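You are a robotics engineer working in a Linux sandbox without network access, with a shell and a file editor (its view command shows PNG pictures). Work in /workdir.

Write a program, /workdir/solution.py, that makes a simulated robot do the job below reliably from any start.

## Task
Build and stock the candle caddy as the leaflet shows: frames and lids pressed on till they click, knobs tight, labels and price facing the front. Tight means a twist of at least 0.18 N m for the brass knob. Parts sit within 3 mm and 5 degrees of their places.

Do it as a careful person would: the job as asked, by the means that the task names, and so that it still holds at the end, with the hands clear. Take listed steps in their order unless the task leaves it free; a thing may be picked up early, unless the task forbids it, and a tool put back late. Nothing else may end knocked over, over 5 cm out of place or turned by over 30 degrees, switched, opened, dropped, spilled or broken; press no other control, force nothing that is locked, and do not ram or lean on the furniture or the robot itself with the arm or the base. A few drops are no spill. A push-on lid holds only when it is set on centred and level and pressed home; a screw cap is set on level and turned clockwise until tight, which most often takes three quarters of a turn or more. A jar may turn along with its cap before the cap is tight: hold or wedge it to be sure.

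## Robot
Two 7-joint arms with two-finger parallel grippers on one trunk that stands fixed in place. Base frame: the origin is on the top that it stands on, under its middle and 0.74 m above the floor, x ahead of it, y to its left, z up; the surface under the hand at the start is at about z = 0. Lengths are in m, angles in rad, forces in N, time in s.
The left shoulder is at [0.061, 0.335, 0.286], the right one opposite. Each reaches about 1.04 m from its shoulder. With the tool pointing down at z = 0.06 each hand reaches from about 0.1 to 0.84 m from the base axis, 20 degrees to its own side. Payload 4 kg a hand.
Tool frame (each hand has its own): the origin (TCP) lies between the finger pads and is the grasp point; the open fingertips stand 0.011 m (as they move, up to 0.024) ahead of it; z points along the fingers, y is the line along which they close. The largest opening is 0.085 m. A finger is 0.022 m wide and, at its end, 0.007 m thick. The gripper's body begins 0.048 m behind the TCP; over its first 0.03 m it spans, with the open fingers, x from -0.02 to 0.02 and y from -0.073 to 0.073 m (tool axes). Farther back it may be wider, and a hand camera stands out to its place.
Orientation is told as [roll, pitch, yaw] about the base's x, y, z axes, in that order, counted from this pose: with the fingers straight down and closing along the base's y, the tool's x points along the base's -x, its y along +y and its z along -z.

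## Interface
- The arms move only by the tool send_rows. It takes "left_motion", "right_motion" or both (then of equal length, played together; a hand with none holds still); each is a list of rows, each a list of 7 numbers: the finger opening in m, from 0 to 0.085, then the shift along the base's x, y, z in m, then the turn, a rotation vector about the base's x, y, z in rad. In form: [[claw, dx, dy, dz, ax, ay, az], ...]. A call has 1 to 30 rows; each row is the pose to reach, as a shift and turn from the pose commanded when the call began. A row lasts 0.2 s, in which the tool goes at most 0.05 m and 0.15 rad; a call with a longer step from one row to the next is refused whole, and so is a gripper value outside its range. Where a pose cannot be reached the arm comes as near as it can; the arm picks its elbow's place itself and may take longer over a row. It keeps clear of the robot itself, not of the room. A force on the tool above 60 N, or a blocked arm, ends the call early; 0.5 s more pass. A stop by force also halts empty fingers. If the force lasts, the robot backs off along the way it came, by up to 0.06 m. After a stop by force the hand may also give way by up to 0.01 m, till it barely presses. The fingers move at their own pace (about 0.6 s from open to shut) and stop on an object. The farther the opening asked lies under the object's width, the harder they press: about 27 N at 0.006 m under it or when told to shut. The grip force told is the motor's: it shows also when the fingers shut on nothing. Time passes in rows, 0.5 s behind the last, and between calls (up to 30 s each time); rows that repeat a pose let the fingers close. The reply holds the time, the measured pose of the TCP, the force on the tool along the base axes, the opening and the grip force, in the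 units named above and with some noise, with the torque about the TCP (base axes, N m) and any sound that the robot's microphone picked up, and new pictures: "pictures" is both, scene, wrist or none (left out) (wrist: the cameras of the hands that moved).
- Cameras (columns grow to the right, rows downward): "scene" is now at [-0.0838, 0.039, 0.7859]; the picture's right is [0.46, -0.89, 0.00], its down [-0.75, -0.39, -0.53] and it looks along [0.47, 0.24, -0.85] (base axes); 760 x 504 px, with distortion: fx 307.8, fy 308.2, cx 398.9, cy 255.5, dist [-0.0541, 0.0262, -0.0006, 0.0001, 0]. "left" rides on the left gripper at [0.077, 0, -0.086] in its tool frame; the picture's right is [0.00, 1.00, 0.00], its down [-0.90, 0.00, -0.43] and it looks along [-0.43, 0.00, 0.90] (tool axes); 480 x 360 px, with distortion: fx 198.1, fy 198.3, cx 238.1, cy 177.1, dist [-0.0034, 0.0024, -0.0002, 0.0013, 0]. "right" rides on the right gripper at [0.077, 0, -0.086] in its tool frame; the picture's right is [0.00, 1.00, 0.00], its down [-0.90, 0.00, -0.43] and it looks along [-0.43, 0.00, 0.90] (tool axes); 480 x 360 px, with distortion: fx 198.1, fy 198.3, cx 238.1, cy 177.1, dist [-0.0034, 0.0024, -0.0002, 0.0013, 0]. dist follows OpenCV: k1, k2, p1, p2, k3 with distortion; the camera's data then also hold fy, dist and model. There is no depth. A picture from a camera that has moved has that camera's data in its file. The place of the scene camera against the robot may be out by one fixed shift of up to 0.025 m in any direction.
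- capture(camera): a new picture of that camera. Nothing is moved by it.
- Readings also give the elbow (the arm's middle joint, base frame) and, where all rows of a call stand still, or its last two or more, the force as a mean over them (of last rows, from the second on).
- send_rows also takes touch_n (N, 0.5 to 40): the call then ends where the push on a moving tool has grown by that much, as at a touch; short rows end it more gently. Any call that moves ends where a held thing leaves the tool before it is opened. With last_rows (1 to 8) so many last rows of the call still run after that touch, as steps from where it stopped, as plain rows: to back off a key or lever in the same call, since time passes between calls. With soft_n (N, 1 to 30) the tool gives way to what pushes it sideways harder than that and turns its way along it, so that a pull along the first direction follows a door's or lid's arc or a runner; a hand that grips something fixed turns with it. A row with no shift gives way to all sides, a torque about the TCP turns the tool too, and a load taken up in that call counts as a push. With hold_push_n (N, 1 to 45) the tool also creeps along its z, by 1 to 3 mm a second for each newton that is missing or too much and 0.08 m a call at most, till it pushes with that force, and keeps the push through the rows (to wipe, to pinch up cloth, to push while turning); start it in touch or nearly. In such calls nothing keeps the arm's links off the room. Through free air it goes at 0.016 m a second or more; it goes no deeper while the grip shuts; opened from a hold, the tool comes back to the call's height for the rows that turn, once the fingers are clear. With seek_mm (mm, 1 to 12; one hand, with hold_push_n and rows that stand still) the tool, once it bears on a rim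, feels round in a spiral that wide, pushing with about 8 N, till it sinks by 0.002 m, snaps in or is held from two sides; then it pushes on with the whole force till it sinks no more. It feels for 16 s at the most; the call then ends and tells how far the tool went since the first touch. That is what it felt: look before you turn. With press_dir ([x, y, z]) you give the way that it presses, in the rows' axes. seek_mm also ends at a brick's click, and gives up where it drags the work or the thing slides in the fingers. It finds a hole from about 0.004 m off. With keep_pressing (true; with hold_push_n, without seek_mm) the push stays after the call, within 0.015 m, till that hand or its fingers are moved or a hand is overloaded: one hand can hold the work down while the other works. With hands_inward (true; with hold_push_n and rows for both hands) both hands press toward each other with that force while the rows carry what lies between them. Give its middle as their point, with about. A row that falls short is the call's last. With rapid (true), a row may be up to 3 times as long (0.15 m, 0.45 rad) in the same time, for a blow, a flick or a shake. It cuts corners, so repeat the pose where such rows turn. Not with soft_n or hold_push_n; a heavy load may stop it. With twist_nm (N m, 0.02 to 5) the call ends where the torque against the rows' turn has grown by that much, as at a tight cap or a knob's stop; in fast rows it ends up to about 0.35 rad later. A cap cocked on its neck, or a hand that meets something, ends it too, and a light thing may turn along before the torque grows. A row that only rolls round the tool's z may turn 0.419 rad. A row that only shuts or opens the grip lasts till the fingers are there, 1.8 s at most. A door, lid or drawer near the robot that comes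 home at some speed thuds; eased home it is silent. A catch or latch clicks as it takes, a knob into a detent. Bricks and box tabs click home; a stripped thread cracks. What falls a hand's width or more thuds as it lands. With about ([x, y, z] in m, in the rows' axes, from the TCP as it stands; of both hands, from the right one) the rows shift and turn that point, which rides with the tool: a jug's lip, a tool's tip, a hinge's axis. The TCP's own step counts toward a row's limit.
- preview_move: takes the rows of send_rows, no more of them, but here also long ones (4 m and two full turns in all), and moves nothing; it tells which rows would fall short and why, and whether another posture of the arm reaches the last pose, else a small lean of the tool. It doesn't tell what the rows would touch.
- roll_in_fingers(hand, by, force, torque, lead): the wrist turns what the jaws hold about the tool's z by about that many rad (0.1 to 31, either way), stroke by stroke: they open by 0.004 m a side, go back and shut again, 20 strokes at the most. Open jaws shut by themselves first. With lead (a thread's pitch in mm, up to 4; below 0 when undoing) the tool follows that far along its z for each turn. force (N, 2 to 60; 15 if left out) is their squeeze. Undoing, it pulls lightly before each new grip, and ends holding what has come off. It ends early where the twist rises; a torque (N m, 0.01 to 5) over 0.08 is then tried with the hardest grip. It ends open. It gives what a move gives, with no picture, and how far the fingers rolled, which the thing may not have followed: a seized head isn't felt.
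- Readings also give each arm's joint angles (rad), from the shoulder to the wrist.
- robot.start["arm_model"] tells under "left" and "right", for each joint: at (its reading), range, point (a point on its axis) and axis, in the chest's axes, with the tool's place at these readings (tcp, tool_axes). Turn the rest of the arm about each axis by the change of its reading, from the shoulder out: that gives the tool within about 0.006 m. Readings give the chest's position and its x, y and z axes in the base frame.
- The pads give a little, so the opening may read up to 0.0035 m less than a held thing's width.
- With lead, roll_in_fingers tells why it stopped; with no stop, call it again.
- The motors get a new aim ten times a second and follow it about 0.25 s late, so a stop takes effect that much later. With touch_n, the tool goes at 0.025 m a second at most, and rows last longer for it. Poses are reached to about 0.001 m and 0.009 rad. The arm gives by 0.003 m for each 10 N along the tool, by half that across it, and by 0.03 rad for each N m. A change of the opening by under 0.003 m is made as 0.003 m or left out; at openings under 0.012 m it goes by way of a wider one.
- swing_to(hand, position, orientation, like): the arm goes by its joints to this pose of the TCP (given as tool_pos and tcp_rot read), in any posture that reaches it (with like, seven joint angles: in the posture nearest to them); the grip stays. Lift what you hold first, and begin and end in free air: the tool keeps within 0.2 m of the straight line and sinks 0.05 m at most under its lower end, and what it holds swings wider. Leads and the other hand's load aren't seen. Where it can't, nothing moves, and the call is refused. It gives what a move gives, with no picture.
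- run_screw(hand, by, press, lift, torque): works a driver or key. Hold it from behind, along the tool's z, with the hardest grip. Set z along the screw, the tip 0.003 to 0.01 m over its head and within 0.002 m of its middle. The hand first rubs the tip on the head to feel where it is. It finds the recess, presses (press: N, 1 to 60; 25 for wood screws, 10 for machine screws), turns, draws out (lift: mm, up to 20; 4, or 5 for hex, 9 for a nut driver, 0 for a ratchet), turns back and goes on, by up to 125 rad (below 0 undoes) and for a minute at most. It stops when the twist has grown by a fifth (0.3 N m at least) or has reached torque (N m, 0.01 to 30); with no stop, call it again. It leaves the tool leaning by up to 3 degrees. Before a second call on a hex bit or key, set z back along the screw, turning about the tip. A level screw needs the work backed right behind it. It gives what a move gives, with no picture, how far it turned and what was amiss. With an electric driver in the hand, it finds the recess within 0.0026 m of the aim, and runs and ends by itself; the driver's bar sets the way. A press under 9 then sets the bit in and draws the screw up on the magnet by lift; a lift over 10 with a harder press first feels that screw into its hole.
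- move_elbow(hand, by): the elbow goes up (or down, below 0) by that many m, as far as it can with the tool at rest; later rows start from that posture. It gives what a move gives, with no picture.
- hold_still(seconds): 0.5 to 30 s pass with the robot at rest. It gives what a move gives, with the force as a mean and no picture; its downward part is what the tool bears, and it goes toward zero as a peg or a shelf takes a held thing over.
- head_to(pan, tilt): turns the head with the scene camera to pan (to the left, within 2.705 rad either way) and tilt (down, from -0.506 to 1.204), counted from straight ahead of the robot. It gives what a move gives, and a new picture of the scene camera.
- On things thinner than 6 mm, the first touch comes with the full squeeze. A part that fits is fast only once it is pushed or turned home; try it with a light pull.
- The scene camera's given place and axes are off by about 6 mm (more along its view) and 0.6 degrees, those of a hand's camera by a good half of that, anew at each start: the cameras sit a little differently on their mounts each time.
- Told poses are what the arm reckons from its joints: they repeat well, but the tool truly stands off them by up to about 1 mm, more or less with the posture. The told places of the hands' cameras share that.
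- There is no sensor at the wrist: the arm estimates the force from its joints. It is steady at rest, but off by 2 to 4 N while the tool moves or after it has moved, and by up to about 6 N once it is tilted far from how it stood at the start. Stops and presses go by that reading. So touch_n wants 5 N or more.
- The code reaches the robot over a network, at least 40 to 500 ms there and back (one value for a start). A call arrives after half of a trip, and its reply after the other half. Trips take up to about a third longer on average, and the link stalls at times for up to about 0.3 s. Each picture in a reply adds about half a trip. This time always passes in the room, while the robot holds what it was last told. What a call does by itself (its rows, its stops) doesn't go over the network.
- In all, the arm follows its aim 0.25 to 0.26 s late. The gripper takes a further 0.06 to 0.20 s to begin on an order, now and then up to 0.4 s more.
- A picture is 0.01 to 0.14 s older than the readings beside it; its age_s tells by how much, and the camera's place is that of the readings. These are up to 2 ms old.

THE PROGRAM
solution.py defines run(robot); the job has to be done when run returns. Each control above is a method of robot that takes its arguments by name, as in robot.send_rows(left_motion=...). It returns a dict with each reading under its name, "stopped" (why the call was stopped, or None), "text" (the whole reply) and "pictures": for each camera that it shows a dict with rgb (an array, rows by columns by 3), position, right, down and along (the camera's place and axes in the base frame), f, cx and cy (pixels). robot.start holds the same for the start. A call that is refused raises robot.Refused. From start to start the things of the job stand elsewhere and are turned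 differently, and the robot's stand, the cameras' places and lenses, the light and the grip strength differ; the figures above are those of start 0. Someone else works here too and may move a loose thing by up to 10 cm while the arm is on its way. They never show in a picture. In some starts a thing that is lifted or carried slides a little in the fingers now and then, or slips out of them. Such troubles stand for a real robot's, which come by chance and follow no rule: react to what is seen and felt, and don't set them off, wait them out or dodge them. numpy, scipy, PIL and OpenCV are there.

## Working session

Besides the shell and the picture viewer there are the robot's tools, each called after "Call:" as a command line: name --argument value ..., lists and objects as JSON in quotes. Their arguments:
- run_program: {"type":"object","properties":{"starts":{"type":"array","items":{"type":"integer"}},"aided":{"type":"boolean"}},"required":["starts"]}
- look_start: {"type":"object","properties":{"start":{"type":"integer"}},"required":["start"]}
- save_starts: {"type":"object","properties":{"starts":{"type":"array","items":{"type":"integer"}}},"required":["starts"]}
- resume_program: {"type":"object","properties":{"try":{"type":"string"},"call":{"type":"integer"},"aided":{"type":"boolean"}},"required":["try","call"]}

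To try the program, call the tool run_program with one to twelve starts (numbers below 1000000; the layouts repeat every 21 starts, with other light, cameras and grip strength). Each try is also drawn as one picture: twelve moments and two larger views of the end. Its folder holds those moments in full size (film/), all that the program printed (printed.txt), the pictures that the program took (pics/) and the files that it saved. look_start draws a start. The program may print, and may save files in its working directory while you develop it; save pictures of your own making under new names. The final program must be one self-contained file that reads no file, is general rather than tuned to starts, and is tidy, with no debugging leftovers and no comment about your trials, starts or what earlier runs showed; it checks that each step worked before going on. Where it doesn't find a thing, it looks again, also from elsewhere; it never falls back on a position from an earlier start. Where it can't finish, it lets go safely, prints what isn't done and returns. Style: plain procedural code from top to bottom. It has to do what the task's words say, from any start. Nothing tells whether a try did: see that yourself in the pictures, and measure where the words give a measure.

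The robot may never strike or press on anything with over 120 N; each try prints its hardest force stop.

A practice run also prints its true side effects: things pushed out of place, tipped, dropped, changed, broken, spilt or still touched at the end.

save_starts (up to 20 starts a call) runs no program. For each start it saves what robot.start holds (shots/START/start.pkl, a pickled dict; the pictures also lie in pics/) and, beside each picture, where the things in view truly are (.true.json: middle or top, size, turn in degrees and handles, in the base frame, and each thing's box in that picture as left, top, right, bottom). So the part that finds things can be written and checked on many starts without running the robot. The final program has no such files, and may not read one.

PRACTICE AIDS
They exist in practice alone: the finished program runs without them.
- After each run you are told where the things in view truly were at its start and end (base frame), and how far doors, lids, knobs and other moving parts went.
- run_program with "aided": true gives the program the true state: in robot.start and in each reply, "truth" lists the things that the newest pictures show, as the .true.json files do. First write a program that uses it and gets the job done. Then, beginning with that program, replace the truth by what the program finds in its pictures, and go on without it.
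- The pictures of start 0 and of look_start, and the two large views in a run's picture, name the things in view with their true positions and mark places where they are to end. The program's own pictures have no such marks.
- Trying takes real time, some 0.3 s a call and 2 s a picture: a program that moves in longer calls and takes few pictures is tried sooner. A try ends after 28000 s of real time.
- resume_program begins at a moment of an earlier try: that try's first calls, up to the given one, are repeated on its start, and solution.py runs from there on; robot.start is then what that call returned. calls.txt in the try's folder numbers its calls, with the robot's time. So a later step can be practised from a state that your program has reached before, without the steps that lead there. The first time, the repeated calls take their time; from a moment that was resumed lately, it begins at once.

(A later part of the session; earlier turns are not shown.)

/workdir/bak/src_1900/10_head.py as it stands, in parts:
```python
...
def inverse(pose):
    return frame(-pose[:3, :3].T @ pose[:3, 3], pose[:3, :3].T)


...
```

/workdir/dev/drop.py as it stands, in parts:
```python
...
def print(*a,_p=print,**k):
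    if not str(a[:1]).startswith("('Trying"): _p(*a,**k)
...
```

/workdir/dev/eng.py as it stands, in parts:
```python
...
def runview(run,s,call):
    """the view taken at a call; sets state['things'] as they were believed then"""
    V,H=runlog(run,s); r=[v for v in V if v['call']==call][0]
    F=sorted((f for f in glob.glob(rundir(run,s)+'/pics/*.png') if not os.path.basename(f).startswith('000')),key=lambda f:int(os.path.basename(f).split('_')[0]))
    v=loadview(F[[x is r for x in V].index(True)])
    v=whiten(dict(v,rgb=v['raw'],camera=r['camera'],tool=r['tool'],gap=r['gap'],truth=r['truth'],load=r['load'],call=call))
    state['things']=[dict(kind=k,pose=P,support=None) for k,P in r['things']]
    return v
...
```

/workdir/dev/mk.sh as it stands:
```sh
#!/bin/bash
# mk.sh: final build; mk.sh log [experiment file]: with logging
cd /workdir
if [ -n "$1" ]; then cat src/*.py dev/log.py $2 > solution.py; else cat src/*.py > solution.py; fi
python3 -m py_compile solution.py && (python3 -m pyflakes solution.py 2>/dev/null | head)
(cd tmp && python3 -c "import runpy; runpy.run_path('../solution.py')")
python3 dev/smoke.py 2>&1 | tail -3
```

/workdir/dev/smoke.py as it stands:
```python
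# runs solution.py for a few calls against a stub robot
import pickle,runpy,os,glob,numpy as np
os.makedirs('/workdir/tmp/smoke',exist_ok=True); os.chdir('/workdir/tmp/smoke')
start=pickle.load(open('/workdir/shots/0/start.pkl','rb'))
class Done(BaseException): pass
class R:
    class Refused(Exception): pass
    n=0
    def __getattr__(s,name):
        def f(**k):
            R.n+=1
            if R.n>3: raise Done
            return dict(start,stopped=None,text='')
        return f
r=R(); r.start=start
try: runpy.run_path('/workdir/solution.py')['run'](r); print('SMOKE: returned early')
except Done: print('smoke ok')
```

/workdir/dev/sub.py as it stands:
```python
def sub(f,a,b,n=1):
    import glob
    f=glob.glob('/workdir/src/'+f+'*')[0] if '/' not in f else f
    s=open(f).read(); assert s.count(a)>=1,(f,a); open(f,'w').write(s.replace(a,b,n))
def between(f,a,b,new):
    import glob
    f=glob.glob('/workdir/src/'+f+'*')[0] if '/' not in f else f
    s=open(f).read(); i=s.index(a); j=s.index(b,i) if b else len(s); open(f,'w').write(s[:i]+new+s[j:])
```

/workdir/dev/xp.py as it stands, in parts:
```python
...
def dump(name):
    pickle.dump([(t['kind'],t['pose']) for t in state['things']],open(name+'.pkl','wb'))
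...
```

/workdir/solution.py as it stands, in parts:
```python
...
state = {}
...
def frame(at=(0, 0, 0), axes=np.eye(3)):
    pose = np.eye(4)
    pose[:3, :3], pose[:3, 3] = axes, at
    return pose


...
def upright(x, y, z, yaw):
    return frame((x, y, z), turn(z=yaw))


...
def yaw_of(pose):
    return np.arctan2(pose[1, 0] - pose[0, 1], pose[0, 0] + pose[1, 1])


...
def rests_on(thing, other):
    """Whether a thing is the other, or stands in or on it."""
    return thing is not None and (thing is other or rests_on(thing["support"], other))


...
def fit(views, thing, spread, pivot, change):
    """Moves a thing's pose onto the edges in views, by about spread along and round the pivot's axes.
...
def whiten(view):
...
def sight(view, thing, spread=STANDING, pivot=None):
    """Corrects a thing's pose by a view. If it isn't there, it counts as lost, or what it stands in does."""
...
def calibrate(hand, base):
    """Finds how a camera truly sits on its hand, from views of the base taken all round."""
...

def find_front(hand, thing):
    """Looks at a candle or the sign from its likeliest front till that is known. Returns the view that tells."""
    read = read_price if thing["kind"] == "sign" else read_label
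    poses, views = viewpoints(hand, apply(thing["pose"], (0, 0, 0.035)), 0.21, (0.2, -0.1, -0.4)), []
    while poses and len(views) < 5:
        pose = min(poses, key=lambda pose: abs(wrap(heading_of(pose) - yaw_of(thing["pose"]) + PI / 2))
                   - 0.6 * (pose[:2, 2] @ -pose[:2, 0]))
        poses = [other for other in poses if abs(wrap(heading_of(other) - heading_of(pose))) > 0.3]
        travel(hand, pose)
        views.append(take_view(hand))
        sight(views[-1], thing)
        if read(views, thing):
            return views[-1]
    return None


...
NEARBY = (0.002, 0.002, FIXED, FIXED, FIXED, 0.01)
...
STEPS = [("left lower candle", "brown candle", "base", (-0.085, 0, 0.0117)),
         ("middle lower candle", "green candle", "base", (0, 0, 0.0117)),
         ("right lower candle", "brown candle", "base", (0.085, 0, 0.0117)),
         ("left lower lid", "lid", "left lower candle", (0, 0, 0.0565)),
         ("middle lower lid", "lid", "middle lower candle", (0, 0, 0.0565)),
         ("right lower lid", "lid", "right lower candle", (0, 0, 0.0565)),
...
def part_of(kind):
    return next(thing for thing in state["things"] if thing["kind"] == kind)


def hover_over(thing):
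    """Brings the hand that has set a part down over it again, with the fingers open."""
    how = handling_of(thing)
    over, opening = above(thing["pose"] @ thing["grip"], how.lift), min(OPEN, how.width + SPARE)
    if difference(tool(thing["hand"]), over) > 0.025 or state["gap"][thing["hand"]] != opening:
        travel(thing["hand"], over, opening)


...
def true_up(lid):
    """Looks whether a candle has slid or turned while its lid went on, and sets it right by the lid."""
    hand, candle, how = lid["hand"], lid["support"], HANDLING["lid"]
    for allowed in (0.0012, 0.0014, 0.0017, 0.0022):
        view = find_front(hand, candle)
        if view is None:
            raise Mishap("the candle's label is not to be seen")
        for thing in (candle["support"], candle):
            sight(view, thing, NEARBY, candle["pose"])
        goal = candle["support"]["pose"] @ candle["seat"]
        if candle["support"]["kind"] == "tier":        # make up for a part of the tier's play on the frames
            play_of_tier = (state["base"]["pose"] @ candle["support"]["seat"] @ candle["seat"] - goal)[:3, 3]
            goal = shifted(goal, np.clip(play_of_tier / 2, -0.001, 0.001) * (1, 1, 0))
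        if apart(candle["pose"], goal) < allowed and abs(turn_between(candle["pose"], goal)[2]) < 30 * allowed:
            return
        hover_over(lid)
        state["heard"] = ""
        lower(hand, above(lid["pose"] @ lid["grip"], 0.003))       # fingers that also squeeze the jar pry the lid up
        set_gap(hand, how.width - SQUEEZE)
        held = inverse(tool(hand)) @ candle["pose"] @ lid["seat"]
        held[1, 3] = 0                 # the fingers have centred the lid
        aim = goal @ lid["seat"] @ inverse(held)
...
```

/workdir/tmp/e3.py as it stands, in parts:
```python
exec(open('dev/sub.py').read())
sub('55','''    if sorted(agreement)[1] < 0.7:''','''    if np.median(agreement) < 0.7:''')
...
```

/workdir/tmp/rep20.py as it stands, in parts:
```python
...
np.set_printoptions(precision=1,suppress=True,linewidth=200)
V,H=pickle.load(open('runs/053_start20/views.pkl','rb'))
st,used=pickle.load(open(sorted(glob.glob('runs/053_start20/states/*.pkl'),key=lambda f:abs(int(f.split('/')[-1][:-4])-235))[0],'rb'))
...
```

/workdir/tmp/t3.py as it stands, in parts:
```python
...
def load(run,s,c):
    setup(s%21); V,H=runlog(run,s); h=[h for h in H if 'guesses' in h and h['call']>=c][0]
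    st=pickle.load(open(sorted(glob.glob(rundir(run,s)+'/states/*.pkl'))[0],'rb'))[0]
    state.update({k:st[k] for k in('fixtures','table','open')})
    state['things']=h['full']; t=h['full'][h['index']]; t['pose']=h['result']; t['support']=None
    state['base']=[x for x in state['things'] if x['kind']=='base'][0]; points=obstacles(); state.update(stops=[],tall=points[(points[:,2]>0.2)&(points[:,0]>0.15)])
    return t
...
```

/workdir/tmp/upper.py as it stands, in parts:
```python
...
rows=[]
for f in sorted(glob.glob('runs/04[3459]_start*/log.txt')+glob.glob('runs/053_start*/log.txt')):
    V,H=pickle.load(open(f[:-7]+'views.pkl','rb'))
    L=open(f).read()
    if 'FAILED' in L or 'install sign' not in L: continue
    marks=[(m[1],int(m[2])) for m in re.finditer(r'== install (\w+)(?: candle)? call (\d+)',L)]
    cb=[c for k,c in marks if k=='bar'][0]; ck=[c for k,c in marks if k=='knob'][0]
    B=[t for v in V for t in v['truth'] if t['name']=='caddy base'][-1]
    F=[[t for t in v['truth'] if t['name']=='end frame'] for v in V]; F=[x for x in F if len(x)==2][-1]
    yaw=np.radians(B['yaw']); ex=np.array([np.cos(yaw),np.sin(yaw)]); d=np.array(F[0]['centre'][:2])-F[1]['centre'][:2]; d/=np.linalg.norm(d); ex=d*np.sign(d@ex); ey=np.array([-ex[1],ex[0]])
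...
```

View /workdir/tmp/bars.png

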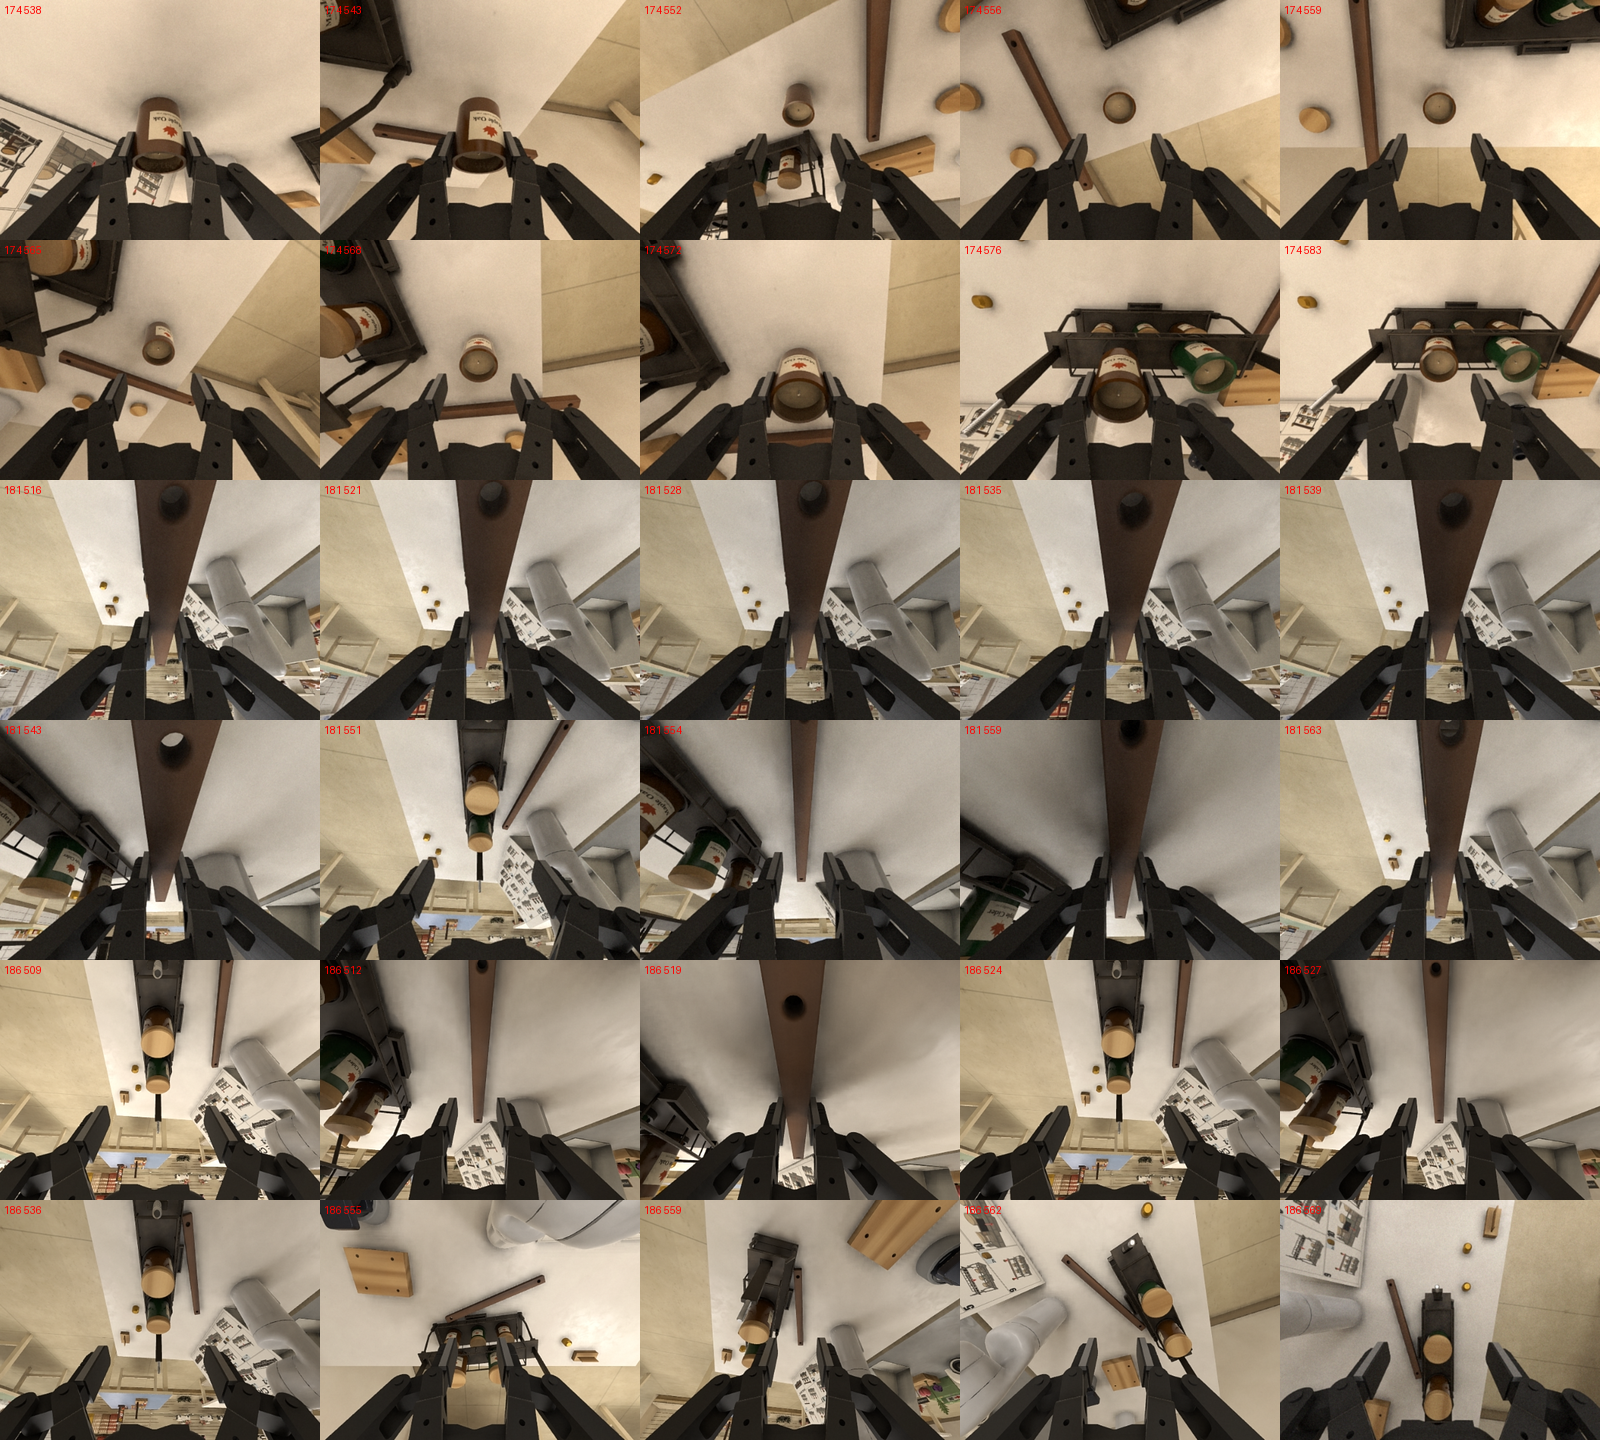

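```bash
cd /workdir && cat > tmp/rep177.py <<'E'
import pickle,json,glob,sys,numpy as np
from PIL import Image
G={}
exec(open('solution.py').read(),G)
globals().update({k:v for k,v in G.items() if not k.startswith('__')})
np.set_printoptions(precision=1,suppress=True,linewidth=200)
s=sys.argv[1]; bx,by,byaw={'177':(.356,.222,-100),'180':(.403,.223,96.3)}[s]
V,H=pickle.load(open('runs/053_start168/views.pkl','rb'))
st,used=pickle.load(open(sorted(glob.glob('runs/053_start168/states/*.pkl'),key=lambda f:-int(f.split('/')[-1][:-4]))[0],'rb'))
state.update(st); v0=V[0]; CT=inverse(v0['tool'])@v0['camera']
state['mount']['left']=np.eye(4); state['load']=None
def view(f):
    p=json.load(open(f[:-3]+'json'))
    u,_,v=np.linalg.svd(np.column_stack([p[a] for a in('right','down','along')])); told=frame(p['position'],u@v)
    return whiten({"rgb":np.array(Image.open(f).convert('RGB'),np.float32),"told":told,"camera":told@state['mount']['left'],"tool":told@inverse(CT),"gap":0.064,"dist":np.array(p['dist'],float),"lens":np.array([[p['f'],0,p['cx']],[0,p['fy'],p['cy']],[0,0,1]],float)})
fs=sorted(glob.glob(f'runs/054_start{s}/pics/*_left.png')); n=lambda f:int(f.split('/')[-1][:3])
lastright=n(sorted(f for f in glob.glob(f'runs/054_start{s}/pics/*_right.png') if n(f)<110)[-1])
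cal=[f for f in fs if n(f)>lastright][:8]
base=dict(kind='base',pose=upright(bx,by,0,np.radians(byaw))@frame((0,0.007,0)),support=None); state['things']=[base]; state['base']=base
it=iter(cal); G['travel']=lambda *a:None; G['take_view']=lambda h:view(next(it)); G['viewpoints']=lambda *a:[np.eye(4)]; G['posture']=lambda *a:np.zeros(7)
calibrate('left',base); B=base['pose'].copy(); print('base',1000*B[:2,3],np.degrees(yaw_of(B)),'mount',1000*state['mount']['left'][:3,3])
def world(upto):
    done={'base':dict(kind='base',pose=B.copy(),support=None)}
    for name,kind,sup,at in STEPS[:upto]: done[name]=dict(kind=kind,pose=done[sup]['pose']@frame(at),support=done[sup],front=True,fast=kind in('lid','frame'),placed=True)
    state['things']=list(done.values()); return done
for f in fs:
    if n(f)<int(sys.argv[2]): continue
    v=view(f); T=inverse(B)@v['tool']
    if np.hypot(*T[:2,3])>0.2 or T[2,3]<0.19: continue
    out=[]
    D=world(13); r=fit([v],D['upper tier'],NEARBY,D['upper tier']['pose'],np.zeros(6))
    out.append(f"tier {1000*(inverse(B)@r[0])[:2,3]} q{r[1]:.2f} n{r[2]}")
    for nm,x in(('left upper candle',-50),('right upper candle',50)):
        r=fit([v],D[nm],NEARBY,D[nm]['pose'],np.zeros(6)); out.append(f"{nm[0]} {1000*(inverse(B)@r[0])[:2,3]-(x,0)} q{r[1]:.2f} n{r[2]}")
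    print(n(f),'cam',(1000*(inverse(B)@v['camera'])[:3,3]).round(0),' | '.join(out))
E
(python3 tmp/rep177.py 177 430 > tmp/r177.txt 2>&1 &  python3 tmp/rep177.py 180 360 > tmp/r180.txt 2>&1; wait); cat tmp/r177.txt tmp/r180.txt
```

```text
base [361.9 221.2] -100.01305559742833 mount [ 0.9  3.1 -4.8]
453 cam [ -4. -85. 298.] tier [-0.1 -0.5] q0.86 n198 | l [ 1.3 -3.3] q0.08 n9 | r [ 0. -0.] q0.00 n0
459 cam [ -3. -81. 319.] tier [ 0.1 -0.9] q0.96 n220 | l [1.2 1. ] q0.36 n45 | r [ 0. -0.] q0.00 n0
479 cam [ 85. -68. 316.] tier [-0.7 -0.5] q0.82 n156 | l [-1.   1.2] q1.00 n10 | r [-3.7  3.6] q0.16 n19
486 cam [ 92. -67. 334.] tier [-0.9 -0.6] q0.99 n175 | l [-0.4  1.7] q0.95 n18 | r [ 1.4 -1.1] q0.28 n25
500 cam [ 21. -26. 339.] tier [-0.7 -1. ] q0.78 n64 | l [-4.2  2. ] q0.23 n16 | r [ 0.9 -1.5] q0.34 n19
509 cam [ 19. -26. 377.] tier [-1.3 -1.2] q0.97 n65 | l [-1.   1.3] q0.93 n53 | r [ 0.5 -1.5] q0.25 n13
517 cam [ -76. -107.  350.] tier [-0.4 -0.4] q0.98 n184 | l [0.1 0.5] q0.85 n87 | r [-0.1 -1.5] q0.21 n13
531 cam [ -75. -108.  351.] tier [-0.  -0.8] q1.00 n184 | l [-0.2 -2.3] q0.97 n89 | r [-0.2 -1.7] q0.25 n15
544 cam [-26.  -3. 339.] tier [-0.  -0.9] q0.56 n49 | l [-0.5 -2.1] q1.00 n56 | r [ 2.9 -0.8] q0.18 n11
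550 cam [-21.  -4. 378.] tier [-0.4 -1. ] q0.97 n30 | l [-1.3 -2.2] q1.00 n47 | r [ 1.  -1.5] q0.97 n33
559 cam [  68. -111.  350.] tier [-0.7 -0.5] q0.93 n171 | l [-1.6 -1.6] q0.97 n61 | r [ 0.6 -1. ] q0.75 n71
570 cam [  68. -109.  351.] tier [-0.6 -0.5] q0.93 n169 | l [-1.6 -1.6] q1.00 n65 | r [-0.3 -1.7] q0.97 n89
573 cam [146.  -2. 396.] tier [-0.4 -1. ] q0.90 n27 | l [-1.1 -1.8] q1.00 n23 | r [-0.8 -1.6] q0.91 n32
585 cam [162.  -1. 376.] tier [0. 0.] q0.00 n0 | l [-0.1 -3.3] q0.18 n6 | r [ 0. -0.] q0.00 n0
593 cam [180.  29. 479.] tier [-0.9 -1.4] q0.77 n30 | l [-1.4 -2.1] q0.62 n18 | r [-0.7 -1.6] q0.70 n16
597 cam [-97. 153. 479.] tier [-0.5 -1.9] q1.00 n98 | l [-1.1 -1.6] q0.46 n13 | r [-0.4 -1.7] q0.41 n12
600 cam [-106. -150.  479.] tier [-0.6 -1. ] q1.00 n90 | l [-1.  -2.8] q0.47 n15 | r [-0.7 -1.9] q0.57 n24
603 cam [-179.  -46.  422.] tier [-0.2 -0.5] q0.85 n22 | l [ 0.2 -2.1] q0.66 n19 | r [ 0.3 -1.8] q1.00 n22
607 cam [-90. -15. 422.] tier [-0.1 -1.6] q0.83 n15 | l [ 0.3 -2.1] q0.68 n27 | r [ 0. -0.] q0.00 n0
611 cam [-175.   49.  422.] tier [ 0.4 -1.7] q0.72 n23 | l [ 0.5 -2. ] q0.46 n13 | r [ 1.8 -1.5] q0.81 n13
622 cam [-198.   56.  410.] tier [ 0.  -1.3] q0.74 n14 | l [ 0.6 -1.6] q0.43 n9 | r [ 0. -0.] q0.00 n0
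660 cam [ 98.  32. 423.] tier [-1.  -0.7] q0.28 n10 | l [ 0. -0.] q0.00 n0 | r [-1.  -2.7] q0.63 n24
665 cam [132. -56. 422.] tier [-1.1 -0.9] q0.56 n30 | l [-2.4 -3. ] q0.62 n26 | r [-1.4 -2.5] q0.56 n23
668 cam [202.   8. 422.] tier [0. 0.] q0.00 n0 | l [-2.2 -2.5] q0.94 n17 | r [-1.6 -2.2] q0.92 n22
679 cam [145.  75. 411.] tier [-1.2 -1.9] q0.48 n49 | l [-2.1 -3.1] q0.39 n12 | r [-1.6 -2.7] q0.37 n14
base [396.9 221.6] 96.59420990515713 mount [-0.6  0.1 -1.6]
365 cam [-49. -78. 309.] tier [-1.3 -0.1] q0.75 n162 | l [1.4 1.8] q0.09 n13 | r [-0.  0.] q0.00 n0
373 cam [-49. -76. 330.] tier [-1.3 -0.2] q0.95 n219 | l [-1.1  0.3] q0.38 n36 | r [-0.  0.] q0.00 n0
397 cam [ 50. -79. 309.] tier [-1.6 -0.1] q0.80 n160 | l [-2.   0.5] q0.49 n34 | r [-0.4  1.5] q0.11 n16
404 cam [ 49. -78. 330.] tier [-1.3 -0.4] q0.91 n203 | l [-1.8  0.3] q0.35 n28 | r [-1.8 -0.4] q0.41 n41
419 cam [-50. -77. 334.] tier [-1.2 -0.4] q0.96 n211 | l [-1.1  0.1] q0.32 n29 | r [-1.8 -0.3] q0.33 n26
425 cam [-50. -73. 374.] tier [-1.5 -0.4] q0.98 n129 | l [-1.  1.] q0.98 n51 | r [-1.9 -0.2] q0.39 n28
432 cam [ -64. -111.  347.] tier [-1.5 -0.4] q0.98 n187 | l [-1.3  0. ] q0.99 n101 | r [-1.8 -0.3] q0.38 n26
447 cam [ 48. -79. 335.] tier [-1.6 -0.1] q0.91 n202 | l [-2.   0.4] q0.75 n58 | r [-2.  -0.3] q0.37 n36
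453 cam [ 48. -77. 373.] tier [-1.7 -0.4] q0.91 n122 | l [-1.9  0. ] q0.92 n69 | r [-1.8 -0.1] q0.98 n55
461 cam [  35. -110.  346.] tier [-2.  -0.2] q0.87 n190 | l [-1.9  0.4] q0.85 n61 | r [-2.  -1.1] q0.98 n100
464 cam [-148.   -0.  391.] tier [-1.6 -1.3] q0.96 n27 | l [-0.6 -0.5] q1.00 n34 | r [-1.6 -1.7] q0.96 n26
477 cam [-164.    1.  373.] tier [0. 0.] q0.00 n0 | l [0. 0.] q0.00 n0 | r [-0.5  2.9] q0.23 n8
486 cam [-182.   19.  475.] tier [-2.7 -1.1] q0.93 n42 | l [-1.3 -0.7] q0.68 n19 | r [-2.1 -1.8] q0.67 n18
490 cam [ 114. -143.  475.] tier [-1.8 -0.9] q1.00 n92 | l [-1.5 -0.6] q0.53 n23 | r [-2.  -1.9] q0.56 n19
493 cam [142. 113. 475.] tier [-2. -1.] q0.98 n79 | l [-2.5 -0.6] q0.31 n8 | r [-2.3 -1.5] q0.33 n10
498 cam [-95.  90. 394.] tier [-1.4 -0.8] q1.00 n132 | l [-0.8 -0.6] q0.40 n17 | r [-0.  0.] q0.00 n0
502 cam [-196.   28.  418.] tier [0. 0.] q0.00 n0 | l [-1.2 -0.8] q0.76 n16 | r [-0.  0.] q0.00 n0
505 cam [-128.  -58.  418.] tier [-1.6 -1. ] q0.66 n29 | l [-1.  -0.5] q0.52 n24 | r [-1.8 -1.8] q0.56 n27
516 cam [-142.  -79.  407.] tier [-1.4 -1. ] q0.75 n68 | l [-0.9 -0.2] q0.51 n25 | r [-1.5 -1.5] q0.60 n30
522 cam [-143.  -81.  404.] tier [-1.3 -0.9] q0.82 n76 | l [-1.1 -0.3] q0.54 n27 | r [-1.6 -1.5] q0.60 n29
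561 cam [161. -57. 418.] tier [-1.9 -1.2] q0.63 n44 | l [-2.8 -0.8] q0.63 n27 | r [-3.  -1.6] q0.53 n23
564 cam [190.  35. 418.] tier [-2.4 -1.3] q0.59 n10 | l [0. 0.] q0.00 n0 | r [-2.2 -1.6] q0.67 n16
568 cam [ 92.  27. 418.] tier [-2.2 -2.8] q0.53 n16 | l [0. 0.] q0.00 n0 | r [-2.9 -1.7] q0.61 n25
581 cam [200. -55. 407.] tier [-2.3 -0.8] q0.88 n21 | l [0. 0.] q0.00 n0 | r [-3.1 -1.5] q0.68 n23
```

```bash
cd /workdir && cat > tmp/play.py <<'E'
import pickle,json,glob,sys,re,numpy as np
from PIL import Image
G={}
exec(open('solution.py').read(),G)
globals().update({k:v for k,v in G.items() if not k.startswith('__')})
np.set_printoptions(precision=2,suppress=True,linewidth=200)
out=[]
for d in sorted(glob.glob('runs/04[3459]_start*')+glob.glob('runs/053_start*'))[int(sys.argv[1])::2]:
    L=open(d+'/log.txt').read()
    if 'FAILED' in L or 'install sign' not in L: continue
    V,H=pickle.load(open(d+'/views.pkl','rb'))
    calls=[]
    for blk in L.split(' - true_up')[1:]:
        blk=blk.split('== install')[0]; m=re.findall(r'fit@(\d+) tier',blk)
        if m: calls.append(int(m[-1]))
    B=[t for v in V for t in v['truth'] if t['name']=='caddy base'][-1]
    F=[[t for t in v['truth'] if t['name']=='end frame'] for v in V]; F=[x for x in F if len(x)==2][-1]
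    yaw=np.radians(B['yaw']); ex=np.array([np.cos(yaw),np.sin(yaw)]); dd=np.array(F[0]['centre'][:2])-F[1]['centre'][:2]; dd/=np.linalg.norm(dd); ex=dd*np.sign(dd@ex); ey=np.array([-ex[1],ex[0]])
    o=(np.array(B['centre'][:2])+0.007*ey+F[0]['centre'][:2]+np.array(F[1]['centre'][:2]))/3
    def at(name,x):
        for v in V[::-1]:
            for t in v['truth']:
                if name in t['name'] and 'lid' not in t['name'] and 0.13<t['centre'][2]<0.17:
                    c=np.array(t['centre'][:2])-o; return 1000*np.array([c@ex,c@ey])-(x,0)
    pics={int(f.split('/')[-1][:3]):f for f in glob.glob(d+'/pics/*.png') if 'scene' not in f and f.split('/')[-1][3]=='_'}
    order=sorted(pics)[1:]
    if len(order)!=len(V): continue
    for c in calls:
        i=[v['call'] for v in V].index(c); v=V[i]; f=pics[order[i]]; p=json.load(open(f[:-3]+'json'))
        view=whiten({"rgb":np.array(Image.open(f).convert('RGB'),np.float32),"camera":v['camera'],"tool":v['tool'],"gap":v['gap'],"dist":np.array(p['dist'],float),"lens":np.array([[p['f'],0,p['cx']],[0,p['fy'],p['cy']],[0,0,1]],float)})
        h=[x for x in H if x['call']==c][-1]; state.update(things=h['full'],load=None); cand=h['full'][h['index']]; tier=cand['support']; base=tier['support']
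        C=h['result']; x=-50 if 'green' in cand['kind'] else 50
        P,q,n=fit([view],base,NEARBY,cand['pose'],np.zeros(6))
        rel=lambda A:1000*(inverse(A)@C)[:2,3]-(x,0)
        out.append(np.r_[rel(base['pose']),rel(P),rel(tier['pose']),at(cand['kind'].split()[0],x),at('tier',0),q,n])
pickle.dump(out,open(f'tmp/play{sys.argv[1]}.pkl','wb'))
E
(python3 tmp/play.py 0 & python3 tmp/play.py 1; wait); python3 - <<'E'
import pickle,numpy as np
np.set_printoptions(precision=2,suppress=True)
A=np.array(pickle.load(open('/workdir/tmp/play0.pkl','rb'))+pickle.load(open('/workdir/tmp/play1.pkl','rb')))
old,new,rt,T,TT=A[:,0:2],A[:,2:4],A[:,4:6],A[:,6:8],A[:,8:10]
print(len(A),'base fit q',np.percentile(A[:,10],[0,5,50]),'n',np.percentile(A[:,11],[0,5,50]))
print('truth rel base',T.mean(0),T.std(0),' rel tier',(T-TT).mean(0),(T-TT).std(0))
print('measured old',old.mean(0),old.std(0),'new',new.mean(0),new.std(0),'rel tier',rt.mean(0),rt.std(0))
print('truth-old',(T-old).mean(0),(T-old).std(0)); print('truth-new',(T-new).mean(0),(T-new).std(0)); print('truth-reltier',(T-rt).mean(0),(T-rt).std(0)); print('(truth rel tier)-reltier',(T-TT-rt).mean(0),(T-TT-rt).std(0))
for w in(0,.33,.5,.67,1):
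    for nm,m in(('old',old),('new',new)):
        e=w*m+(1-w)*rt; print(w,nm,'perfect truing: base-rel rms',np.sqrt(((T-e)**2).mean(0)),'tier-rel rms',np.sqrt(((T-TT-e)**2).mean(0)))
E
```

```text
96 base fit q [0.69 0.74 0.86] n [258.  280.5 332. ]
truth rel base [0.12 0.12] [1.01 1.02]  rel tier [0.14 0.2 ] [0.76 0.85]
measured old [0.15 0.35] [0.7  0.74] new [0.21 0.29] [0.86 0.76] rel tier [0.06 0.01] [0.65 0.7 ]
truth-old [-0.03 -0.23] [0.64 0.64]
truth-new [-0.09 -0.17] [0.51 0.63]
truth-reltier [0.06 0.11] [1.08 0.82]
(truth rel tier)-reltier [0.08 0.19] [0.56 0.52]
0 old perfect truing: base-rel rms [1.08 0.83] tier-rel rms [0.56 0.55]
0 new perfect truing: base-rel rms [1.08 0.83] tier-rel rms [0.56 0.55]
0.33 old perfect truing: base-rel rms [0.88 0.71] tier-rel rms [0.49 0.53]
0.33 new perfect truing: base-rel rms [0.82 0.7 ] tier-rel rms [0.51 0.53]
0.5 old perfect truing: base-rel rms [0.8  0.68] tier-rel rms [0.51 0.56]
0.5 new perfect truing: base-rel rms [0.7  0.66] tier-rel rms [0.55 0.56]
0.67 old perfect truing: base-rel rms [0.72 0.66] tier-rel rms [0.56 0.61]
0.67 new perfect truing: base-rel rms [0.6  0.63] tier-rel rms [0.64 0.62]
1 old perfect truing: base-rel rms [0.64 0.68] tier-rel rms [0.72 0.74]
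1 new perfect truing: base-rel rms [0.52 0.65] tier-rel rms [0.88 0.76]
```

```bash
cd /workdir && cat > tmp/regrip.py <<'E'
import glob,re,pickle,numpy as np,collections
np.set_printoptions(precision=2,suppress=True)
R=collections.defaultdict(list); pops=0; n=0
for d in sorted(glob.glob('runs/04[3459]_start*')+glob.glob('runs/05[13]_start*')):
    L=open(d+'/log.txt').read()
    V,H=pickle.load(open(d+'/views.pkl','rb'))
    for blk in L.split(' - true_up')[1:]:
        blk=blk.split('== install')[0]; calls=[int(c) for c in re.findall(r'fit@(\d+) (?:tier|base)',blk)]
        pops+=len(re.findall('HEARD.*pop',blk)); n+=max(0,len(calls)-1)
        for i,c in enumerate(calls):
            hs=[x for x in H if x['call']==c and 'start' in x]
            if not hs or hs[-1]['result'] is None: continue
            h=hs[-1]; cand=h['full'][h['index']]
            if 'candle' not in cand['kind'] or 'seat' not in cand: continue
            sup=cand['support']; goal=sup['pose']@cand['seat']; up=sup['kind']=='tier'
            if up: goal[:3,3]+=np.clip((sup['support']['pose']@sup['seat']@cand['seat']-goal)[:3,3]/2,-.001,.001)
            R[up,min(i,2)].append(1000*(np.linalg.inv(goal)@h['result'])[:2,3])
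print('regrips',n,'pops',pops)
for k in sorted(R):
    a=np.array(R[k]); r=np.hypot(*a.T); print(k,len(a),'mean',a.mean(0),'sd',a.std(0),'r pct',np.percentile(r,[25,50,75,90,100]),'<0.9',(r<0.9).mean().round(2),'<1.2',(r<1.2).mean().round(2))
E
python3 tmp/regrip.py
```

```text
regrips 69 pops 4
(False, 0) 157 mean [-0.16  0.21] sd [0.71 0.83] r pct [0.54 0.97 1.34 1.77 2.22] <0.9 0.46 <1.2 0.68
(False, 1) 39 mean [0.27 0.09] sd [0.6  0.44] r pct [0.3  0.49 0.74 1.09 2.58] <0.9 0.85 <1.2 0.9
(False, 2) 3 mean [ 0.06 -0.13] sd [0.57 1.02] r pct [0.78 1.26 1.42 1.51 1.58] <0.9 0.33 <1.2 0.33
(True, 0) 104 mean [0.32 0.37] sd [0.65 0.79] r pct [0.66 0.89 1.38 1.71 2.36] <0.9 0.51 <1.2 0.64
(True, 1) 27 mean [-0.04 -0.2 ] sd [0.48 0.51] r pct [0.34 0.49 0.81 1.11 1.65] <0.9 0.78 <1.2 0.93
```

```bash
cd /workdir && grep -n "def rests_on" -A4 src/*.py | cut -d- -f3- && python3 - <<'E'
exec(open('dev/sub.py').read())
sub('80','for allowed in (0.0012, 0.0014, 0.0017, 0.0022):','for allowed, askew in ((0.0009, 0.036), (0.0012, 0.042), (0.0016, 0.05), (0.0022, 0.066)):')
sub('80','''        for thing in (candle["support"], candle):
            sight(view, thing, NEARBY, candle["pose"])
''','''        for thing in (state["base"], part_of("tier"), candle):
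            if rests_on(candle, thing):
                sight(view, thing, NEARBY, candle["pose"])
''')
sub('80','np.clip(play_of_tier / 2, -0.001, 0.001)','np.clip(0.6 * play_of_tier, -0.0013, 0.0013)')
sub('80','[2]) < 30 * allowed:','[2]) < askew:')
E
dev/mk.sh; awk 'length>120' solution.py; python3 /tmp/unused.py; diff bak/solution_1306.py solution.py
cat > tmp/tu.py <<'E'
import pickle,json,glob,re,numpy as np
from PIL import Image
G={}
exec(open('solution.py').read(),G)
globals().update({k:v for k,v in G.items() if not k.startswith('__')})
class Regrip(Exception): pass
def stop(*a): raise Regrip()
for d in ['runs/053_start20','runs/053_start168','runs/049_start148','runs/049_start140']:
    L=open(d+'/log.txt').read(); V,H=pickle.load(open(d+'/views.pkl','rb'))
    pics={int(f.split('/')[-1][:3]):f for f in glob.glob(d+'/pics/*.png') if 'scene' not in f}; order=sorted(pics)[1:]
    res=[]
    for blk in L.split(' - true_up')[1:]:
        c=int(re.findall(r'fit@(\d+) (?:tier|base)',blk.split('== install')[0])[-1])
        i=[v['call'] for v in V].index(c); v=V[i]; f=pics[order[i]]; p=json.load(open(f[:-3]+'json'))
        view=whiten({"rgb":np.array(Image.open(f).convert('RGB'),np.float32),"camera":v['camera'],"tool":v['tool'],"gap":v['gap'],"dist":np.array(p['dist'],float),"lens":np.array([[p['f'],0,p['cx']],[0,p['fy'],p['cy']],[0,0,1]],float)})
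        h=[x for x in H if x['call']==c][-1]; state.update(things=h['full'],load=None); cand=h['full'][h['index']]; state['base']=part_of('base')
        lid=next(t for t in h['full'] if t['support'] is cand)
        G['find_front']=lambda *a:view; G['hover_over']=stop
        try: true_up(lid); res.append('ok')
        except Regrip: res.append('regrip')
    print(d,res)
E
python3 tmp/tu.py; cp solution.py bak/solution_1405.py
```

```text
src/30_arms.py:220:def rests_on(thing, other):
    """Whether a thing is the other, or stands in or on it."""
    return thing is not None and (thing is other or rests_on(thing["support"], other))


smoke ok
unused top: ['run']
1719c1719
<     for allowed in (0.0012, 0.0014, 0.0017, 0.0022):
---
>     for allowed, askew in ((0.0009, 0.036), (0.0012, 0.042), (0.0016, 0.05), (0.0022, 0.066)):
1723,1724c1723,1725
<         for thing in (candle["support"], candle):
<             sight(view, thing, NEARBY, candle["pose"])
---
>         for thing in (state["base"], part_of("tier"), candle):
>             if rests_on(candle, thing):
>                 sight(view, thing, NEARBY, candle["pose"])
1728,1729c1729,1730
<             goal = shifted(goal, np.clip(play_of_tier / 2, -0.001, 0.001) * (1, 1, 0))
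<         if apart(candle["pose"], goal) < allowed and abs(turn_between(candle["pose"], goal)[2]) < 30 * allowed:
---
>             goal = shifted(goal, np.clip(0.6 * play_of_tier, -0.0013, 0.0013) * (1, 1, 0))
>         if apart(candle["pose"], goal) < allowed and abs(turn_between(candle["pose"], goal)[2]) < askew:
runs/053_start20 ['ok', 'ok', 'ok', 'ok', 'regrip']
runs/053_start168 ['ok', 'ok', 'regrip', 'regrip', 'ok']
runs/049_start148 ['regrip', 'regrip', 'ok', 'ok', 'regrip']
runs/049_start140 ['regrip', 'ok', 'ok', 'ok', 'regrip']
```

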